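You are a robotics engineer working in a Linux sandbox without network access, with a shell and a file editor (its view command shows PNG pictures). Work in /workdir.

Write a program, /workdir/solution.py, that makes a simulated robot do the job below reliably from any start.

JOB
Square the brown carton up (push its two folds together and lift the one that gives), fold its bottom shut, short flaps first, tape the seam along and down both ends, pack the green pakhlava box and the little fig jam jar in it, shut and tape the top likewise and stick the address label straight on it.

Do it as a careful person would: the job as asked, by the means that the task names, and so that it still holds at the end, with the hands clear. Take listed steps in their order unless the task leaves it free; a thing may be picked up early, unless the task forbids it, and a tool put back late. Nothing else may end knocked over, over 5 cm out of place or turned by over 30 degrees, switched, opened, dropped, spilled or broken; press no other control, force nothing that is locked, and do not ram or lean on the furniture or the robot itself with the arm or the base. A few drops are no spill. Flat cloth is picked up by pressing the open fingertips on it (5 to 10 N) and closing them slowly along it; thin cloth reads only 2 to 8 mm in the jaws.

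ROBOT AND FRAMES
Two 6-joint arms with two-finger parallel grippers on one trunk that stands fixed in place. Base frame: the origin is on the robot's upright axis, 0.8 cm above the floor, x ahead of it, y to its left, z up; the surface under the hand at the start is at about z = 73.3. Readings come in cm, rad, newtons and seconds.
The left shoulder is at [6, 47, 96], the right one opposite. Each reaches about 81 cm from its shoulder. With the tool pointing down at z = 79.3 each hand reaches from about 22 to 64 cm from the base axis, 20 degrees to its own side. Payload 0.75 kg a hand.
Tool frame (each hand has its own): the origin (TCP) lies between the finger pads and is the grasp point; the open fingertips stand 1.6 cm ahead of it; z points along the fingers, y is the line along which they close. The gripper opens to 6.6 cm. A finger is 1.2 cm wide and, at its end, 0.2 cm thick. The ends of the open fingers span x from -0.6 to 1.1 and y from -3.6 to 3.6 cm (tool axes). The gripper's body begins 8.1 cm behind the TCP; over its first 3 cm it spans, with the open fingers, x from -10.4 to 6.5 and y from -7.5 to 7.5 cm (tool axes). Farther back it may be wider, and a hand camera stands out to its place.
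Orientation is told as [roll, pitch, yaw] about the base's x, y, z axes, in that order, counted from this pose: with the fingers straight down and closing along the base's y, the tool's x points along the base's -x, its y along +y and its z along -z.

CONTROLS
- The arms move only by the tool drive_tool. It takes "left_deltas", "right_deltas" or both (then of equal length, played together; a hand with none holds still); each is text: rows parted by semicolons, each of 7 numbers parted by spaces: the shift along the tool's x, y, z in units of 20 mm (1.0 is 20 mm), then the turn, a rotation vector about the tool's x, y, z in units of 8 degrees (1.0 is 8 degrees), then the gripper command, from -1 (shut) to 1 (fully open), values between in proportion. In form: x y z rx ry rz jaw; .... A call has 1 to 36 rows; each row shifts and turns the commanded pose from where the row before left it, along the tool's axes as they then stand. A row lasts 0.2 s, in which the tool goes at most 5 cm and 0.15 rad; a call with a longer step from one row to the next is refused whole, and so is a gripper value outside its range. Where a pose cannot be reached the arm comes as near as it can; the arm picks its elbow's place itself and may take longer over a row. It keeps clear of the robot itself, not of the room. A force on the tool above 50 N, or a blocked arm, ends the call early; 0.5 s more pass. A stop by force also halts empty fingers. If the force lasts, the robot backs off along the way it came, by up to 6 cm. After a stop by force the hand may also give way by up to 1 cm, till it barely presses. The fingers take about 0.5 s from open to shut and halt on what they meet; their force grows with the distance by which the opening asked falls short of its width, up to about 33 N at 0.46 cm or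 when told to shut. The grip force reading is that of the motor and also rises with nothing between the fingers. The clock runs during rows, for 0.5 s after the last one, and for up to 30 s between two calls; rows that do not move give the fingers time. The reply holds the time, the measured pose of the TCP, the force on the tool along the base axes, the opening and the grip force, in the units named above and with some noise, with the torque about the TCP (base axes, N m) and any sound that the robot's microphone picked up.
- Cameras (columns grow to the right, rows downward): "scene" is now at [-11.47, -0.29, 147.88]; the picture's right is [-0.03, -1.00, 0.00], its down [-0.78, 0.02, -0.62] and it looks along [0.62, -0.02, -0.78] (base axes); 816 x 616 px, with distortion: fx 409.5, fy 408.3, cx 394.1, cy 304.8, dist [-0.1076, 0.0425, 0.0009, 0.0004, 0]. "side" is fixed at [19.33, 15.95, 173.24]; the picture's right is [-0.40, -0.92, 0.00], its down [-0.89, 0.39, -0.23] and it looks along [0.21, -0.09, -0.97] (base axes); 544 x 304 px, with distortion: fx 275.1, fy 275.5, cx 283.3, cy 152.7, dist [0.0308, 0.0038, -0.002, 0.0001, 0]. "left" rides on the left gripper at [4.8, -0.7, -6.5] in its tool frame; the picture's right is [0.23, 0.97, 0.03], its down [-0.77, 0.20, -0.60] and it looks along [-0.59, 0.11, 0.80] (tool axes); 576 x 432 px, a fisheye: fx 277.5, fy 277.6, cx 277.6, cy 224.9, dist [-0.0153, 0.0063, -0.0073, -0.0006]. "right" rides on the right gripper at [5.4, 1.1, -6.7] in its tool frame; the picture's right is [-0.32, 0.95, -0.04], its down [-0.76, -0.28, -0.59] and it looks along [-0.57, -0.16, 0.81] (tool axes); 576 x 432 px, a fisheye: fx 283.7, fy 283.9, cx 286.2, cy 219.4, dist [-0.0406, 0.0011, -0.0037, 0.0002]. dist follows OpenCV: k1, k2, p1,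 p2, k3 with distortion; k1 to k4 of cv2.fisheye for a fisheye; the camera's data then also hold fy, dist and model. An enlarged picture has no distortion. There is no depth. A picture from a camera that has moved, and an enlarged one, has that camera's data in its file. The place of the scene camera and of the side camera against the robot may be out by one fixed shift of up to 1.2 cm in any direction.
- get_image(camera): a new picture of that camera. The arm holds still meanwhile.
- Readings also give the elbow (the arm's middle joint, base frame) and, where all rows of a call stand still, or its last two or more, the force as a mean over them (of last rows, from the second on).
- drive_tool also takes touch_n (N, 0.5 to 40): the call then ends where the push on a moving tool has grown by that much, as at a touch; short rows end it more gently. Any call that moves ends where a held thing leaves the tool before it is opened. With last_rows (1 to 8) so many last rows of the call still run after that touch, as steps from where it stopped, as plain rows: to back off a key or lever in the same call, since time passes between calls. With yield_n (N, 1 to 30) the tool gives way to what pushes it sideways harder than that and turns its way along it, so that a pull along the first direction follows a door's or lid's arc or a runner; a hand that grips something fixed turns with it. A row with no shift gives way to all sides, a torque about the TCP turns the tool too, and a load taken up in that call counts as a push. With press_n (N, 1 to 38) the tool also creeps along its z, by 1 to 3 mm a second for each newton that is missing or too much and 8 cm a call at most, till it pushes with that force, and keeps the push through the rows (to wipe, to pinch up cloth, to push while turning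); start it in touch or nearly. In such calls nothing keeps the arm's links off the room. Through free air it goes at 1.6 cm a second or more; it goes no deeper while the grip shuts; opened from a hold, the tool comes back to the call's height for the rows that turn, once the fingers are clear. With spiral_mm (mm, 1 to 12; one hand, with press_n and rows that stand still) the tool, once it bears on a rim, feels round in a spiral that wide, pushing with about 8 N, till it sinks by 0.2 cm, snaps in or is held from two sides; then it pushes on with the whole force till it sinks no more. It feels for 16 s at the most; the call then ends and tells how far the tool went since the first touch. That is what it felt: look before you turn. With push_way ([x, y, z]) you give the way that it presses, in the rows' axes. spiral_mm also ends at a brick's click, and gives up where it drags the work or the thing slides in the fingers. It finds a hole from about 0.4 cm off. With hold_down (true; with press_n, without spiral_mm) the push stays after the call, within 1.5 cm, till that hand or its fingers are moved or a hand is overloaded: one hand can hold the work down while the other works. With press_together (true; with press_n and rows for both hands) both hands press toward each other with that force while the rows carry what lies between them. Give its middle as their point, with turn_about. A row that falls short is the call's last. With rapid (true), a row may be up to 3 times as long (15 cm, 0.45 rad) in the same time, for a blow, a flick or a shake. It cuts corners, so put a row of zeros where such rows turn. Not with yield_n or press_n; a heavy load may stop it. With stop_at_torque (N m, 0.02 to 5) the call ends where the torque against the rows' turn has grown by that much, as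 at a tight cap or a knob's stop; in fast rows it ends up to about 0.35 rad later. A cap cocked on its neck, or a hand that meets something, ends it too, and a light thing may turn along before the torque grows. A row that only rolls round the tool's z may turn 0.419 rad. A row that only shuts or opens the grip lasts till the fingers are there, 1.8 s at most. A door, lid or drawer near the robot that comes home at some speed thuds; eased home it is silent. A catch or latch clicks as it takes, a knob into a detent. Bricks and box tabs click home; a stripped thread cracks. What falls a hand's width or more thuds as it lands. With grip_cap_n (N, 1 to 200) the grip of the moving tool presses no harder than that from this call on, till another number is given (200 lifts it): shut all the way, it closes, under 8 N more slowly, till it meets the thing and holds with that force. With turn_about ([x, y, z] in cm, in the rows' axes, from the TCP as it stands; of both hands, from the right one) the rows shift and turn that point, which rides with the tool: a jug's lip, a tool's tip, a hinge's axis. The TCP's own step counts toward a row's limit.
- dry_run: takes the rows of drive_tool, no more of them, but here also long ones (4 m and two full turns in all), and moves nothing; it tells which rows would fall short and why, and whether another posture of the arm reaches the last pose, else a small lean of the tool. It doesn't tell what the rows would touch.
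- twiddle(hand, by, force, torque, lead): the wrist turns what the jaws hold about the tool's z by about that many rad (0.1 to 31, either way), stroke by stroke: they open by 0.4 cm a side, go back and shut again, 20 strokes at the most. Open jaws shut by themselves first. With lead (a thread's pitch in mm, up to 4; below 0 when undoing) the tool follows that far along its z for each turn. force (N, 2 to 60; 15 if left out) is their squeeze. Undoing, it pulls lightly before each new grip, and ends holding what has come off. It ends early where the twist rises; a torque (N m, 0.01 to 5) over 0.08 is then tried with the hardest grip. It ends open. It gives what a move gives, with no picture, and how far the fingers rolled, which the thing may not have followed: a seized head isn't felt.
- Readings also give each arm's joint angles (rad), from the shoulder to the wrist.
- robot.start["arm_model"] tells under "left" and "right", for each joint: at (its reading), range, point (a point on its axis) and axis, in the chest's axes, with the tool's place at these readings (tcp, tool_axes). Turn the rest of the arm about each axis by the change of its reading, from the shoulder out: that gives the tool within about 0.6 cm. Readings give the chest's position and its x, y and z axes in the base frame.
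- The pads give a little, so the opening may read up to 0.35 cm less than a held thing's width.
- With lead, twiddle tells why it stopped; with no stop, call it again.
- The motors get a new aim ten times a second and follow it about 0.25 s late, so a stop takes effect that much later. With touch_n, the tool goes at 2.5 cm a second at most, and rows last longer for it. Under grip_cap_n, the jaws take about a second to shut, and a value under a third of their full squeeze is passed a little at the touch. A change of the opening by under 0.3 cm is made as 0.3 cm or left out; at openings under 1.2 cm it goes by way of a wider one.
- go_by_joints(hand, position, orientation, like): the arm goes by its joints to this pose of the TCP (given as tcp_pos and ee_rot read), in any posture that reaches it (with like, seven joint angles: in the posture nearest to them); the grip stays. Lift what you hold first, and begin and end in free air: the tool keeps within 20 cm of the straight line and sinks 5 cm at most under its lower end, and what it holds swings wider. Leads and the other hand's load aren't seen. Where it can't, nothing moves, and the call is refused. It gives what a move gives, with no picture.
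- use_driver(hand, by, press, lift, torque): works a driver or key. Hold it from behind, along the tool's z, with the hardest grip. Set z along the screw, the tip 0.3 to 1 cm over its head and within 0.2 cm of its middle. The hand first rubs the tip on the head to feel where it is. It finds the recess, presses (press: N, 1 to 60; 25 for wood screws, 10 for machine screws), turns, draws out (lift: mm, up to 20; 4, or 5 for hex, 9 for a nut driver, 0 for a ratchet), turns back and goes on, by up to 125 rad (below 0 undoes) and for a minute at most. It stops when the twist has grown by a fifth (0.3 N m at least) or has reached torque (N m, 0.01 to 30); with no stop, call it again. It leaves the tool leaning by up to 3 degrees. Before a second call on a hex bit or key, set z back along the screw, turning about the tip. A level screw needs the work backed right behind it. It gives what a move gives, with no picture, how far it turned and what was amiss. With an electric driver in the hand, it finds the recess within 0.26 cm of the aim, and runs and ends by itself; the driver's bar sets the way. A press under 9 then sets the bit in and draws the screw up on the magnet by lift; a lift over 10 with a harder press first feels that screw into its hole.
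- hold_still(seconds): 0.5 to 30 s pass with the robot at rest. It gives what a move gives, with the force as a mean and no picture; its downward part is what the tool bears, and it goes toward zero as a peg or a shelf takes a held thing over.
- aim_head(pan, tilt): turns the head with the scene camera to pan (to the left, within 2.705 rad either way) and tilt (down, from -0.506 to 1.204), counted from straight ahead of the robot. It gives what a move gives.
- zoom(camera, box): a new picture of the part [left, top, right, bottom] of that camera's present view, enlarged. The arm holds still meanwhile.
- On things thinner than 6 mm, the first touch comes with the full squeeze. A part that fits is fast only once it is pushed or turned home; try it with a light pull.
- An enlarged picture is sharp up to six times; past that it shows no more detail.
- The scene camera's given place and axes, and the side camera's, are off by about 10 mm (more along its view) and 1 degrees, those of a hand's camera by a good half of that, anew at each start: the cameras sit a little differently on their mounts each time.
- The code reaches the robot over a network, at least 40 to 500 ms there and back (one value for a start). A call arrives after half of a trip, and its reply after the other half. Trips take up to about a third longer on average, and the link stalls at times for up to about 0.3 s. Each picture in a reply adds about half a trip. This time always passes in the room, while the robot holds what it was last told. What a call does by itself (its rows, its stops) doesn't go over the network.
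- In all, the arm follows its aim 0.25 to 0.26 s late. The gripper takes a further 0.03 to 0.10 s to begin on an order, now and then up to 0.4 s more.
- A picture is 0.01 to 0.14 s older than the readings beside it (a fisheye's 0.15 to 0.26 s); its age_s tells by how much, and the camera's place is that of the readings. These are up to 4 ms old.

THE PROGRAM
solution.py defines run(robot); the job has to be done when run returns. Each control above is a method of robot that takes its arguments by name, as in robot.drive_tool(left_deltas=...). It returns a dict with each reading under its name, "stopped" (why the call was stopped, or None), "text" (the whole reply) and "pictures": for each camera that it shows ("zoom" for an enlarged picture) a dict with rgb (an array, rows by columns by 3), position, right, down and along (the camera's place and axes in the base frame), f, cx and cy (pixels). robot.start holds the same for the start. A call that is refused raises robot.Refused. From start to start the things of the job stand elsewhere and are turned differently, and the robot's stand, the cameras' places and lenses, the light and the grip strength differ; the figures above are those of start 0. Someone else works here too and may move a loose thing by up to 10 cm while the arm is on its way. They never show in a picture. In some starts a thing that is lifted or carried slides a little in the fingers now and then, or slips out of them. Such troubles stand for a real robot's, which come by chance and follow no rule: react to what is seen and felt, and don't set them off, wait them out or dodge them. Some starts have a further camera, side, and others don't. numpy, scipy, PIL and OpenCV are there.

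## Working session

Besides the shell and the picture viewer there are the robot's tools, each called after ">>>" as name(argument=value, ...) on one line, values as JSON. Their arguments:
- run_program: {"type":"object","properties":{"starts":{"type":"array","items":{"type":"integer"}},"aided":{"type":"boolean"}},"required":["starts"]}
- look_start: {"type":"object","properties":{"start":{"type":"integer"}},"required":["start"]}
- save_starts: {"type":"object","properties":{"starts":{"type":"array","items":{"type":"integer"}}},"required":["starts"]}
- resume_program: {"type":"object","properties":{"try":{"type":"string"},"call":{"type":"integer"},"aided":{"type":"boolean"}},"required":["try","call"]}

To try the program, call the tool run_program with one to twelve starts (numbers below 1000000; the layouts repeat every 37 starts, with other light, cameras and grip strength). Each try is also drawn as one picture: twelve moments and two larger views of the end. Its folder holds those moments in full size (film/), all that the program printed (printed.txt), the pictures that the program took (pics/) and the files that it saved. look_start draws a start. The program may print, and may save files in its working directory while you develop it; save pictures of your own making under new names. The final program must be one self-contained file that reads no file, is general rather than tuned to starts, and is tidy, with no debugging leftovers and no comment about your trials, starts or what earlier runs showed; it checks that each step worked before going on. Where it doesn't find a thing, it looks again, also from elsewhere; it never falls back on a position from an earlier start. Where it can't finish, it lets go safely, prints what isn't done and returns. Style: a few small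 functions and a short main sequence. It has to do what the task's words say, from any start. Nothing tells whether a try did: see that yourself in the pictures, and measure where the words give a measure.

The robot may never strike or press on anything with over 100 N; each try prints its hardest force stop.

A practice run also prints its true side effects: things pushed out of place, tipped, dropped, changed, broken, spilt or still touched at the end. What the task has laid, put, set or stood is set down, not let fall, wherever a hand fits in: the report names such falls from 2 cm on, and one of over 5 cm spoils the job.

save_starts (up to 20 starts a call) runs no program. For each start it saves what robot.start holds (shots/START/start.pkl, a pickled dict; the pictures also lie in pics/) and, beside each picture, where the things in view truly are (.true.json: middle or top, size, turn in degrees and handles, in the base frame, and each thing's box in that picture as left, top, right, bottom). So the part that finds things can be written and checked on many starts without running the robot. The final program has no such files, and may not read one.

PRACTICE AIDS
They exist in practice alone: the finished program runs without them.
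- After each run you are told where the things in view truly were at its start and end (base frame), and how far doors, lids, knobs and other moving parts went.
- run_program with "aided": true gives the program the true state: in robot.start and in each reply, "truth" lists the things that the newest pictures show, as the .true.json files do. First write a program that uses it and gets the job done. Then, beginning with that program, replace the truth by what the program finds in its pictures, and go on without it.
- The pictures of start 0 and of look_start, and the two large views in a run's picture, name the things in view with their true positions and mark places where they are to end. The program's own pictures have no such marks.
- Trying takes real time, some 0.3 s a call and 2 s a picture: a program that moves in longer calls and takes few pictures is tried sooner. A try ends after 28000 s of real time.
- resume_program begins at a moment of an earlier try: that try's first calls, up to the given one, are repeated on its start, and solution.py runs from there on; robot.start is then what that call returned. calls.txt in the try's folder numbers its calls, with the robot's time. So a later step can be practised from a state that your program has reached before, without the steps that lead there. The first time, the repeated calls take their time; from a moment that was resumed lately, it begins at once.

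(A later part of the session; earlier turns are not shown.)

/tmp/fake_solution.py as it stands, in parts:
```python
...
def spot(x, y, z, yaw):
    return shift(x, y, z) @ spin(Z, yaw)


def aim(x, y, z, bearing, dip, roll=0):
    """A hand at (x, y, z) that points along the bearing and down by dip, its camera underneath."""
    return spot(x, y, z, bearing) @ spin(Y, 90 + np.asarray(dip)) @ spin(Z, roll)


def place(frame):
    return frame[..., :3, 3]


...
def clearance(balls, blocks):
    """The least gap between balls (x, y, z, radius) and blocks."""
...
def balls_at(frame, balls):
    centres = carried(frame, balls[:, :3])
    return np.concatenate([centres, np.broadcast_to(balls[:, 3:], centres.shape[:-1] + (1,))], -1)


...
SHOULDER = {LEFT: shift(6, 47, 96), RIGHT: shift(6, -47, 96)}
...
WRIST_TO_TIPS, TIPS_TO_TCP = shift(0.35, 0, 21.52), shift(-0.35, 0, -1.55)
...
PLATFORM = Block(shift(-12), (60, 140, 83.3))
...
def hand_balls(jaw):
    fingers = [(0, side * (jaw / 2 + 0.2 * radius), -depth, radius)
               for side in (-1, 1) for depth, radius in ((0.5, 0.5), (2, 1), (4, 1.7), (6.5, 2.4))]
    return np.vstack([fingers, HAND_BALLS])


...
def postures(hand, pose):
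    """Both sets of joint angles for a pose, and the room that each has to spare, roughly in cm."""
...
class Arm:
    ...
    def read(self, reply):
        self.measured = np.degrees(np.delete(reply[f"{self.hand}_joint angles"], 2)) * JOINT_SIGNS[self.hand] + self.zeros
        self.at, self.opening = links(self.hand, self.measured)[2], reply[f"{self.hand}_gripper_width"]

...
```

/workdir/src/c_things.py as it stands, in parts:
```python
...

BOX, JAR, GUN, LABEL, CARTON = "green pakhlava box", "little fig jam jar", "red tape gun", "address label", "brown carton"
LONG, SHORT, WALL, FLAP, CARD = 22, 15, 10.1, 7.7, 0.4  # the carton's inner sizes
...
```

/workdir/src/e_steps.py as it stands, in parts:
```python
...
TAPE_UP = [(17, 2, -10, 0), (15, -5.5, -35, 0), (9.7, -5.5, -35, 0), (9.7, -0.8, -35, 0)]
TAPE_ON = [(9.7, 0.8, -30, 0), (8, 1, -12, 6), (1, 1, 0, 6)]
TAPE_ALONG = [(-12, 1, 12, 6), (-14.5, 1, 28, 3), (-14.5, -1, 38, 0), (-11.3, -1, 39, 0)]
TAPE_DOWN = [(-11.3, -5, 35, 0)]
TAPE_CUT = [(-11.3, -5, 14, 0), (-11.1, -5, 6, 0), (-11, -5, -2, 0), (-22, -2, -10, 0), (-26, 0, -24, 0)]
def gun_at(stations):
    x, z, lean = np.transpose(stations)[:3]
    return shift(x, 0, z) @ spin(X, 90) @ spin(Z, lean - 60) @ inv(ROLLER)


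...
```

View /workdir/m.png

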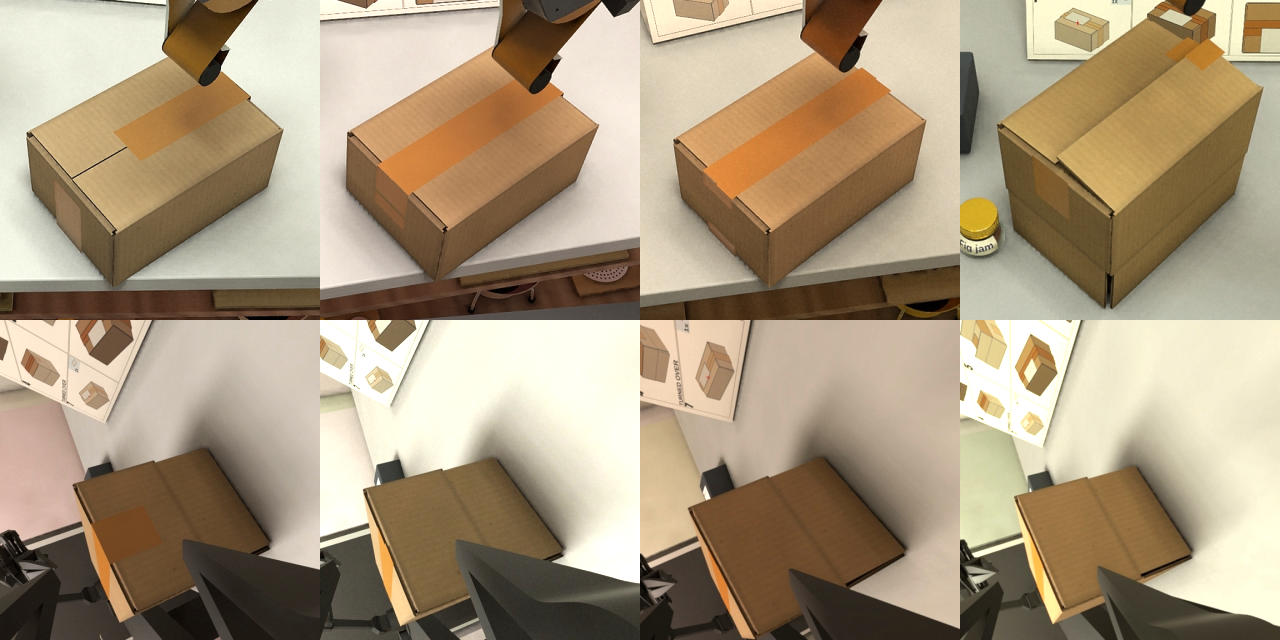

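```bash
cd /workdir; cat > /tmp/a.py <<'EOF'
exec(open('dev/ds.py').read())
st=np.array(TAPE_UP+TAPE_ON+TAPE_ALONG+TAPE_DOWN+TAPE_CUT[:2]); t=np.linspace(0,len(st)-1,80); path=np.column_stack([np.interp(t,range(len(st)),c) for c in st.T])
for dip in (55,69,76,83):
  print('dip',dip,end=': ')
  for w in ((43,-14,-59),(40,-12,-56),(40,-18,-59),(37,-12,-53),(46,-13,-52)):
    o=[]
    for h in (17.9,10.3):
        P=spot(w[0],w[1],74+h,w[2])@gun_at(path)@aim(-2.9,-1.75,1,0,dip,180); q,r=postures(RIGHT,P)
        span=norm(place(inv(SHOULDER[RIGHT])@P@inv(WRIST_TO_TIPS)),axis=1)
        o.append('%.0f/%.0f'%(abs(q[0,:,4]).min(),span.max()))
    print(*o,'p%.1f'%clearance(balls_at(P,hand_balls(2)),[PLATFORM]).min(),end=' | ')
  print()
EOF
python3 /tmp/a.py; for s in "1 jar back" "14 jar back" "19 box back"; do set -- $s; sed -n "/STEP $2 /,/STEP $3 /p" runs/072_start$1/log.txt | grep -v 'travel\|rise\|rooms\|CARTON\|END\|FAILED' | uniq -f1 | head -13 | sed -E 's/  \. //; s/little fig jam //; s/green pakhlava //;s/,7[345]\.[0-9]\//\//g' | cut -c1-70 | tr '\n' '|'; echo; done; grep -h -B1 'RETRY.*out of reach' runs/072_start{1,13,16,19}/log.txt | grep -v '^RETRY\|^--' | sed -E 's/ [lr] e=[^w]*w[0-9.]+//g; s/, approached as far as the arm can//' | cut -c1-200
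```

```text
dip 55: 19/61 9/60 p2.6 | 19/61 9/60 p1.7 | 22/57 9/56 p1.7 | 19/59 9/58 p1.7 | 27/57 14/57 p2.7 | 
dip 69: 3/55 11/55 p2.0 | 3/56 11/55 p0.7 | 5/51 12/51 p0.7 | 3/54 11/53 p0.7 | 5/52 10/52 p2.4 | 
dip 76: 7/53 22/53 p2.0 | 7/53 23/53 p0.2 | 8/49 24/48 p0.2 | 7/51 23/51 p0.2 | 7/50 22/49 p2.4 | 
dip 83: 19/51 34/50 p2.0 | 19/51 35/50 p-0.3 | 20/47 37/46 p-0.2 | 19/49 36/49 p-0.3 | 19/48 34/47 p2.4 | 
STEP jar 228 t=433|  229 jar 33.0,11.4/-66 0|232 take_item:935 l e=-0.1,-0.1,-0.1 r0 F=-3,6,3 w6.6|233 grip:374 l e=0.1,-0.3,0.1 r0 F=-0,0,5 w4.7|RETRY the fingers missed the jar|234 grip:374 l e=0.1,-0.4,0.1 r0 F=1,-0,3 w6.6|235 grip:374 r e=-0.1,0.1,-0.2 r1 F=-0,0,1 w2.0|  238 jar 32.9,11.0/-65 0|241 take_item:935 l e=0.0,-0.2,-0.1 r1 F=-3,6,3 w6.6|242 grip:374 l e=0.2,-0.3,0.0 r0 F=-0,0,6 w4.7|RETRY the fingers missed the jar|243 grip:374 l e=0.2,-0.3,0.0 r0 F=0,1,4 w6.6|244 grip:374 r e=-0.0,-0.1,0.2 r0 F=2,1,3 w4.0|
STEP jar 190 t=392|  191 jar 36.2,17.4/-115 0|194 take_item:935 l e=-0.2,-0.3,-0.0 r0 F=-4,5,2 w6.6|195 grip:374 l e=-0.1,-0.3,-0.1 r0 F=-3,2,4 w4.9|RETRY the fingers missed the jar|196 grip:374 l e=-0.0,-0.3,-0.1 r0 F=2,-1,-0 w6.5|197 grip:374 r e=0.3,-0.2,-0.2 r0 F=6,2,1 w2.0|  200 jar 35.8,16.4/-115 0|203 take_item:935 l e=-0.2,-0.3,-0.0 r1 F=-1,1,-4 w6.5|204 grip:374 l e=0.0,-0.4,0.2 r0 F=-2,-1,-0 w4.8|RETRY the fingers missed the jar|205 grip:374 l e=0.0,-0.2,0.1 r0 F=-3,3,-2 w6.5|206 grip:374 r e=-0.1,-0.2,0.3 r0 F=2,1,-1 w4.0|
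STEP box 212 t=414|  213 box 32.8,35.6/-9 0|216 take_item:935 l e=-0.2,0.1,0.1 r0 F=-1,0,1 w6.6|217 grip:374 l e=-0.2,0.2,0.1 r0 F=-2,1,0 w0.0|RETRY the fingers missed the box|218 grip:374 l e=-0.2,0.1,0.1 r0 F=-3,1,0 w2.0|219 grip:374 r e=-0.0,0.0,0.0 r0 F=6,2,2 w2.0|  222 box 35.4,44.2/-10 0|225 take_item:935 l e=-0.1,-0.0,0.1 r0 F=4,-0,-0 w6.6|226 grip:374 l e=-0.2,0.0,0.0 r0 F=3,-1,1 w5.6|231 pack:952 l e=-0.2,0.3,-0.3 r1 F=-3,4,1 w5.6|232 grip:374 l e=-0.3,0.3,-0.3 r1 F=-6,10,2 w6.6|233 pack:955 l e=-0.0,0.0,0.1 r0 F=-0,-1,-4 w6.6|
  . 170 travel:358 left hand out of reach: row 6 (row 6: the arm can't take that pose from this posture; short by 3.1 cm and 0.122 rad)
  . 317 travel:358 right hand out of reach: row 11 (row 11: the arm can't take that pose from this posture; short by 0.4 cm and 0.017 rad)
  . 34 travel:358 right hand out of reach: row 18 (row 18: the arm can't take that pose from this posture; short by 1.2 cm and 0.07 rad)
  . 97 crease_long_flap:806 left hand out of reach: row 3 (row 3: the arm can't take that pose from this posture; short by 0.3 cm and 0.122 rad)
  . 103 travel:358 left hand out of reach: row 5 (row 5: the arm can't take that pose from this posture; short by 1.6 cm and 0.105 rad)
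```

```bash
cd /workdir && wc -l src/*.py && cat src/a_geometry.py src/b_arms.py
```

```text
  180 src/a_geometry.py
  200 src/b_arms.py
   73 src/c_things.py
   89 src/d_vision.py
  484 src/e_steps.py
  122 src/z_dev.py
 1148 total
"""Erects, packs, tapes and labels a carton with two arms.

Lengths are in cm, angles in degrees, forces in newtons; poses are 4 x 4 matrices, alone or stacked.
A hand's pose is that of the point between its fingertips. A carton's frame has x along its
length, from the left hand's end to the right hand's, y away from the robot and z up.
"""
from collections import namedtuple
from contextlib import suppress

import cv2
import numpy as np
from numpy.linalg import inv, norm
from scipy.optimize import least_squares
from scipy.spatial.transform import Rotation


class Trouble(Exception):
    """A step did not come out as it should."""


# ------------------------------------------------------------------ geometry

X, Y, Z = range(3)


def sin(angle):
    return np.sin(np.radians(angle))


def cos(angle):
    return np.cos(np.radians(angle))


def atan(y, x):
    return np.degrees(np.arctan2(y, x))


def wrap(angle, period=360):
    return (angle + period / 2) % period - period / 2


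def shift(x=0.0, y=0.0, z=0.0):
    offset = np.stack(np.broadcast_arrays(x, y, z), -1)
    frame = np.tile(np.eye(4), offset.shape[:-1] + (1, 1))
    frame[..., :3, 3] = offset
    return frame


def spin(axis, angle):
    frame, i, j = np.tile(np.eye(4), np.shape(angle) + (1, 1)), (axis + 1) % 3, (axis + 2) % 3
    frame[..., i, i] = frame[..., j, j] = cos(angle)
    frame[..., j, i], frame[..., i, j] = sin(angle), -sin(angle)
    return frame


def spot(x, y, z, yaw):
    return shift(x, y, z) @ spin(Z, yaw)


def aim(x, y, z, bearing, dip, roll=0):
    """A hand at (x, y, z) that points along the bearing and down by dip, its camera underneath."""
    return spot(x, y, z, bearing) @ spin(Y, 90 + np.asarray(dip)) @ spin(Z, roll)


def place(frame):
    return frame[..., :3, 3]


def yaw_of(frame):
    return atan(frame[..., 1, 0], frame[..., 0, 0])


def carried(frame, points):
    return np.asarray(points, float) @ np.swapaxes(frame[..., :3, :3], -1, -2) + frame[..., None, :3, 3]


def difference(goal, frame):
    """Shift and rotation vector, in base axes, that take frame to goal."""
    turn = Rotation.from_matrix(goal[..., :3, :3] @ np.swapaxes(frame[..., :3, :3], -1, -2))
    return np.concatenate([place(goal) - place(frame), turn.as_rotvec(degrees=True)], -1)


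def moved(frame, step):
    result = shift(*step[:3]) @ frame
    result[:3, :3] = Rotation.from_rotvec(step[3:], degrees=True).as_matrix() @ frame[:3, :3]
    return result


def grid(*axes):
    return [values.ravel() for values in np.meshgrid(*axes)]


Block = namedtuple("Block", "frame size")  # stands on its frame's origin


def clearance(balls, blocks):
    """The least gap between balls (x, y, z, radius) and blocks."""
    least = np.full(balls.shape[:-2], np.inf)
    for frame, size in blocks:
        beyond = abs(carried(inv(frame @ shift(z=size[2] / 2)), balls[..., :3])) - np.divide(size, 2)
        gaps = norm(np.maximum(beyond, 0), axis=-1) + np.minimum(beyond.max(-1), 0) - balls[..., 3]
        least = np.minimum(least, gaps.min(-1))
    return least


def balls_at(frame, balls):
    centres = carried(frame, balls[:, :3])
    return np.concatenate([centres, np.broadcast_to(balls[:, 3:], centres.shape[:-1] + (1,))], -1)


# ------------------------------------------------------------------ the arms' build

HANDS = LEFT, RIGHT = "left", "right"
SHOULDER = {LEFT: shift(6, 47, 96), RIGHT: shift(6, -47, 96)}
JOINT_SIGNS = {LEFT: np.array([-1, 1, 1, -1, 1, -1]), RIGHT: np.ones(6)}
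LOWEST, HIGHEST = np.array([[-165, -95, 30, -166, -97, -166], [165, 62, 168, 166, 118, 166]])
UPPER_ARM, ELBOW_OFFSET, FOREARM = 30, 5.955, 30
WRIST_TO_TIPS, TIPS_TO_TCP = shift(0.35, 0, 21.52), shift(-0.35, 0, -1.55)
STIFFNESS = np.radians([70, 265, 227, 78, 45, 10.4])  # N m for each degree
SAG = np.array([0, 0.15, 0.155, 0.57, 0.29, 0])  # degrees for each N m of weight
FRICTION = np.array([0.115, 0.17, 0.17, 0.115, 0.23, 0.14])
LOAD_FRICTION = np.array([0, 0.08, 0.08, 0.23, 0, 0])
PLATFORM = Block(shift(-12), (60, 140, 83.3))
BODY = [Block(shift(6, 47), (20, 20, 100)), Block(shift(6, -47), (20, 20, 100)), Block(shift(-18), (20, 30, 160))]
HAND_BALLS = np.array(
    [(x, y, -10, 1.3) for x in (-1.2, 0.6) for y in (-6.2, -3.7, -1.2, 1.2, 3.7, 6.2)]
    + [(5, 0, -9.6, 1.1), (-8.5, 0, -13.6, 2.9), (-1.3, 0, -13, 2.9), (-0.3, 0, -17, 3), (-0.3, 0, -21.5, 3.4)])


def hand_balls(jaw):
    fingers = [(0, side * (jaw / 2 + 0.2 * radius), -depth, radius)
               for side in (-1, 1) for depth, radius in ((0.5, 0.5), (2, 1), (4, 1.7), (6.5, 2.4))]
    return np.vstack([fingers, HAND_BALLS])


def links(hand, joints):
    """The frames of the elbow, the wrist and the fingertips."""
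    q = np.moveaxis(joints, -1, 0)
    elbow = SHOULDER[hand] @ spin(Z, q[0]) @ spin(Y, q[1]) @ shift(ELBOW_OFFSET, 0, UPPER_ARM)
    wrist = elbow @ spin(Y, q[2]) @ shift(z=FOREARM)
    return elbow, wrist, wrist @ spin(Z, q[3]) @ spin(Y, q[4]) @ spin(Z, q[5]) @ WRIST_TO_TIPS


def postures(hand, pose):
    """Both sets of joint angles for a pose, and the room that each has to spare, roughly in cm."""
    x, y, z = np.moveaxis(place(inv(SHOULDER[hand]) @ pose @ inv(WRIST_TO_TIPS)), -1, 0)
    upper, kink, span = np.hypot(UPPER_ARM, ELBOW_OFFSET), atan(ELBOW_OFFSET, UPPER_ARM), norm([x, y, z], axis=0)
    bend = np.degrees(np.arccos(np.clip((span ** 2 - upper ** 2 - FOREARM ** 2) / (2 * upper * FOREARM), -1, 1)))
    lean = atan(np.hypot(x, y), z) - atan(FOREARM * sin(bend), upper + FOREARM * cos(bend))
    w = spin(Y, -lean - bend) @ spin(Z, -atan(y, x)) @ pose
    one = np.stack([atan(y, x), lean - kink, bend + kink, atan(w[..., 1, 2], w[..., 0, 2]),
                    atan(norm(w[..., :2, 2], axis=-1), w[..., 2, 2]), atan(w[..., 2, 1], -w[..., 2, 0])], -1)
    both = np.stack([one, wrap(one * [1, 1, 1, 1, -1, 1] + [0, 0, 0, 180, 0, 180])])
    room = np.minimum(both - LOWEST, HIGHEST - both)[..., [1, 3, 4, 5]].min(-1) / 2
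    return both, np.minimum(room, np.minimum(59.5 - span, span - 16))


def jacobian(hand, joints):
    poses = links(hand, joints + 0.01 * np.eye(7, 6))[2]
    return poses[6], difference(poses[:6], poses[6]).T / 0.01


def follow(hand, pose, before):
    """Joint angles near those before that put the fingertips in place; at a limit the hand leans."""
    weights, joints = np.array([1, 1, 1, 0.07, 0.07, 0.07]), np.clip(before, LOWEST, HIGHEST)
    for _ in range(5):
        now, slopes = jacobian(hand, joints)
        excess = joints - np.clip(joints, LOWEST, HIGHEST)
        terms = np.vstack([slopes * weights[:, None], 0.005 * np.eye(6), np.diag(excess != 0)])
        wanted = np.concatenate([difference(pose, now) * weights, 0.005 * (before - joints), -0.99 * excess])
        joints = joints + np.linalg.lstsq(terms, wanted, rcond=None)[0]
    return joints


def weight_torques(hand, joints, load):
    elbow, wrist, tips = (place(frame)[:, 2] for frame in links(hand, joints + 0.01 * np.eye(7, 6)))
    energy = 0.0981 * (0.7 * elbow + 0.92 * wrist + (0.28 + load) * tips)
    return (energy[:6] - energy[6]) / np.radians(0.01)


# ------------------------------------------------------------------ moving the arms

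Way = namedtuple("Way", "poses jaw push", defaults=(None, 0))  # jaw: opening; push: force in base axes
Load = namedtuple("Load", "name thing grip mass balls")  # grip: the hand's pose in the thing's frame
NO_LOAD = Load(None, None, np.eye(4), 0, np.empty((0, 4)))
ROW_TIME, ROWS_PER_CALL, WIDE_OPEN = 0.2, 36, 6.6


class Arm:
    """One arm: what it was last told, and how to tell it more."""

    def __init__(self, hand, reply):
        self.hand, self.load = hand, NO_LOAD
        self.zeros = np.zeros(6)  # what the joints' readings are out by
        self.read(reply)
        self.jaw = self.opening
        self.start_anew()

    def read(self, reply):
        self.measured = np.degrees(np.delete(reply[f"{self.hand}_joint angles"], 2)) * JOINT_SIGNS[self.hand] + self.zeros
        self.at, self.opening = links(self.hand, self.measured)[2], reply[f"{self.hand}_gripper_width"]

    def tcp(self, joints):
        """The pose that the robot reads at these joint angles."""
        return links(self.hand, joints - self.zeros)[2] @ TIPS_TO_TCP

    def start_anew(self):
        self.pose, self.joints, self.sent = self.at, self.measured, self.tcp(self.measured)
        self.push, self.trend, self.adrift = np.zeros(3), np.zeros(6), True

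    def balls(self, joints, jaw):
        elbow, wrist, tips = links(self.hand, joints)
        forearm = np.array([(0, 0, -depth, 4) for depth in range(5, 31, 5)])
        return np.concatenate([balls_at(tips, hand_balls(jaw)), balls_at(wrist, forearm),
                               balls_at(tips @ inv(self.load.grip), self.load.balls)], -2)

    def row(self, joints, jaw, push):
        """The row that leads to these joint angles, allowing for sag, friction and the wanted push."""
        self.trend = np.clip(self.trend + (joints - self.joints) / 0.17, -1, 1)
        self.joints, self.jaw, self.push = joints, jaw, push
        self.pose, slopes = jacobian(self.hand, joints)
        weight = weight_torques(self.hand, joints, self.load.mass)
        lead = weight * SAG + self.trend * (FRICTION + abs(weight) * LOAD_FRICTION)
        lead += np.degrees(push @ slopes[:3]) / 100 / STIFFNESS
        step = difference(inv(self.sent) @ self.tcp(joints + lead), np.eye(4))
        step = np.round(step / max(1, norm(step[:3]) / 4.9, norm(step[3:]) / 8.5), 3)
        self.sent = self.sent @ moved(np.eye(4), step)
        return " ".join(f"{value:.6f}" for value in (*step[:3] / 2, *step[3:] / 8, np.clip(2 * jaw / WIDE_OPEN - 1, -1, 1)))

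    def posture_for(self, poses):
        """Joint angles for the first of the poses from which the others are followed best."""
        def miss(joints):
            total = abs(joints - self.joints).sum() / 400 + abs(joints[[3, 5]]).sum() / 200
            for pose in poses:
                for _ in range(3):
                    joints = follow(self.hand, pose, joints)
                total += norm(difference(pose, links(self.hand, joints)[2]))
            return total
        return min((follow(self.hand, poses[0], guess) for guess in postures(self.hand, poses[0])[0]), key=miss)

    def route(self, goal, jaw, blocks, other):
        """A path of joint angles to the goal, straight or by one waypoint, clear of blocks and the other arm."""
        spread = np.linspace(0, 1, 300)[:, None] ** 0.5 * [25, 25, 25, 50, 40, 50]
        vias = (self.joints + goal) / 2 + np.random.default_rng(0).normal(size=spread.shape) * spread
        best = None
        for batch in np.split(np.clip(vias, LOWEST, HIGHEST), [1, 60, 120, 180, 240]):
            paths = np.concatenate([np.linspace(self.joints, batch, 16)[:-1], np.linspace(batch, goal, 16)])
            balls = self.balls(paths, jaw)
            gaps = np.minimum(clearance(balls, blocks), gap_between(balls, other))
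            gone, left = (norm(balls - balls[end], axis=-1).max(-1) for end in (0, -1))
            wanted = np.minimum(3, np.minimum(gaps[0] + gone / 8, gaps[-1] + left / 8) - 0.5)
            lack = np.maximum(wanted - gaps, 0).max(0)
            costs = 300 * lack + norm(np.diff(balls, axis=0), axis=-1).max(-1).sum(0)
            pick = costs.argmin()
            if best is None or costs[pick] < best[0]:
                best = costs[pick], lack[pick], paths[:, pick]
            if best[1] < 0.1:
                break
        if best[1] > 2:
            raise Trouble(f"the {self.hand} arm finds no free way")
        return best[2]

    def paced(self, path):
        """The path at one set of joint angles for each row."""
        poses = links(self.hand, path)[2]
        steps = difference(poses[1:], poses[:-1])
        rows = np.max([abs(np.diff(path, axis=0)).max(1) / 8, norm(steps[:, :3], axis=1) / 4,
                       norm(steps[:, 3:], axis=1) / 7.5], 0) * (1.4 if self.load.name else 1)
        clock = np.cumsum([0, *rows])
        ticks = np.linspace(0, clock[-1], int(clock[-1]) + 2)[1:]
        return np.column_stack([np.interp(ticks, clock, joint) for joint in path.T])


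def gap_between(balls, others):
    a, b = balls[..., :, None, :], others[..., None, :, :]
    return (norm(a[..., :3] - b[..., :3], axis=-1) - a[..., 3] - b[..., 3]).min((-1, -2))


def padded(values, length):
    return [values[min(i, len(values) - 1)] for i in range(length)]


class Arms(dict):
    """Both arms, by hand."""

    def __init__(self, robot):
        super().__init__({hand: Arm(hand, robot.start) for hand in HANDS})
        self.robot, self.heard = robot, ""

    def call(self, control, **arguments):
        reply = getattr(self.robot, control)(**arguments)
        self.heard += reply["text"]
        halted = reply["stopped"] or "out of reach" in reply["text"]
        for arm in self.values():
            arm.read(reply)
            if halted:
                arm.start_anew()
        if halted:
            raise Trouble(f"the move was cut short: {reply['stopped'] or 'out of reach'}")

    def play(self, tracks, **options):
        length = max(map(len, tracks.values()))
        for first in range(0, length, ROWS_PER_CALL):
            rows = {f"{hand}_deltas": ";".join(self[hand].row(*state) for state in padded(track, length)[first:][:ROWS_PER_CALL])
                    for hand, track in tracks.items()}
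            self.call("drive_tool", **rows, **options)

    def glide(self, ways, speed=8):
        """Moves the hands in step and in straight lines through the poses of their ways."""
        tracks, stops = {}, {}
        for hand, way in ways.items():
            arm, poses = self[hand], np.reshape(way.poses, (-1, 4, 4))
            jaws = np.broadcast_to(arm.jaw if way.jaw is None else way.jaw, len(poses))
            stops[hand] = [(arm.pose, arm.jaw, arm.push), *zip(poses, jaws, np.broadcast_to(way.push, (len(poses), 3)))]
            tracks[hand] = [(follow(hand, arm.pose, arm.measured),)]
        length = max(map(len, stops.values()))
        for i in range(length - 1):
            legs = {hand: padded(stops[hand], length)[i:i + 2] for hand in ways}
            steps = {hand: difference(end[0], begin[0]) for hand, (begin, end) in legs.items()}
            seconds = max(max(norm(step[:3]) / speed, norm(step[3:]) / min(5 * speed, 34)) for step in steps.values())
            for part in np.linspace(0, 1, int(seconds / ROW_TIME) + 2)[1:]:
                for hand, (begin, end) in legs.items():
                    pose = moved(begin[0], part * steps[hand])
                    joints = follow(hand, pose, tracks[hand][-1][0])
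                    if norm(place(links(hand, joints)[2] - pose)) > 1:
                        raise Trouble(f"the work is out of the {hand} hand's reach")
                    tracks[hand].append((joints, *(a + part * (b - a) for a, b in zip(begin[1:], end[1:]))))
        self.play({hand: track[1:] for hand, track in tracks.items()})

    def move(self, hand, poses, jaw=None, push=0, speed=8):
        self.glide({hand: Way(poses, jaw, push)}, speed)

    def insist(self, ways):
        """Goes pose by pose against a resistance, each time aiming farther by what was missing."""
        leads = {hand: place(self[hand].pose - self[hand].at) for hand in ways}
        for i in range(max(len(way.poses) for way in ways.values())):
            goals = {hand: way.poses[min(i, len(way.poses) - 1)] for hand, way in ways.items()}
            self.glide({hand: Way(shift(*leads[hand]) @ goals[hand]) for hand in ways}, speed=5)
            for hand in ways:
                lead = leads[hand] + place(goals[hand] - self[hand].at)
                leads[hand] = lead / max(1, norm(lead) / 4)

    def travel(self, ways, blocks):
        """Takes the hands through free air to the first poses of their ways."""
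        standing = {hand: arm.balls(arm.joints, arm.jaw) for hand, arm in self.items()}
        tracks = {}
        for hand, way in ways.items():
            arm, other = self[hand], RIGHT if hand == LEFT else LEFT
            jaw = arm.jaw if way.jaw is None else way.jaw
            goal = arm.posture_for(np.reshape(way.poses, (-1, 4, 4)))
            path = arm.paced(arm.route(goal, max(jaw, arm.jaw), blocks, standing[other]))
            tracks[hand] = [(joints, width, np.zeros(3)) for joints, width in zip(path, np.linspace(arm.jaw, jaw, len(path) + 1)[1:])]
            standing[hand] = arm.balls(goal, jaw)
        length = max(map(len, tracks.values()))
        sweeps = [self[hand].balls(np.array([state[0] for state in padded(track, length)]), WIDE_OPEN) for hand, track in tracks.items()]
        together = len(sweeps) == 1 or gap_between(*sweeps).min() > 2
        for group in [tracks] if together else [dict([item]) for item in tracks.items()]:
            self.play(group)
        for hand in ways:
            if self[hand].adrift or abs(self[hand].measured - self[hand].joints).max() > 60 or norm(place(self[hand].pose - self[hand].at)) > 1:
                self.settle(self[hand])

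    def settle(self, arm):
        """In free air: gives the robot the arm's pose and posture outright, for the rows to count from."""
        arm.sent, arm.adrift = arm.tcp(arm.joints), False
        angles = Rotation.from_matrix((arm.sent @ spin(Y, 180))[:3, :3]).as_euler("xyz")
        self.call("go_by_joints", hand=arm.hand, position=place(arm.sent).tolist(), orientation=angles.tolist(),
                  like=np.insert(np.radians(arm.joints) * JOINT_SIGNS[arm.hand], 2, 0).tolist())
        self.move(arm.hand, arm.pose)

    def grip(self, hand, jaw, force=200):
        """Opens or shuts the fingers and returns the opening that they come to."""
        arm = self[hand]
        self.play({hand: [(arm.joints, jaw, arm.push)] * 3}, grip_cap_n=force)
        return arm.opening

    def wait(self, seconds):
        self.call("hold_still", seconds=seconds)
```

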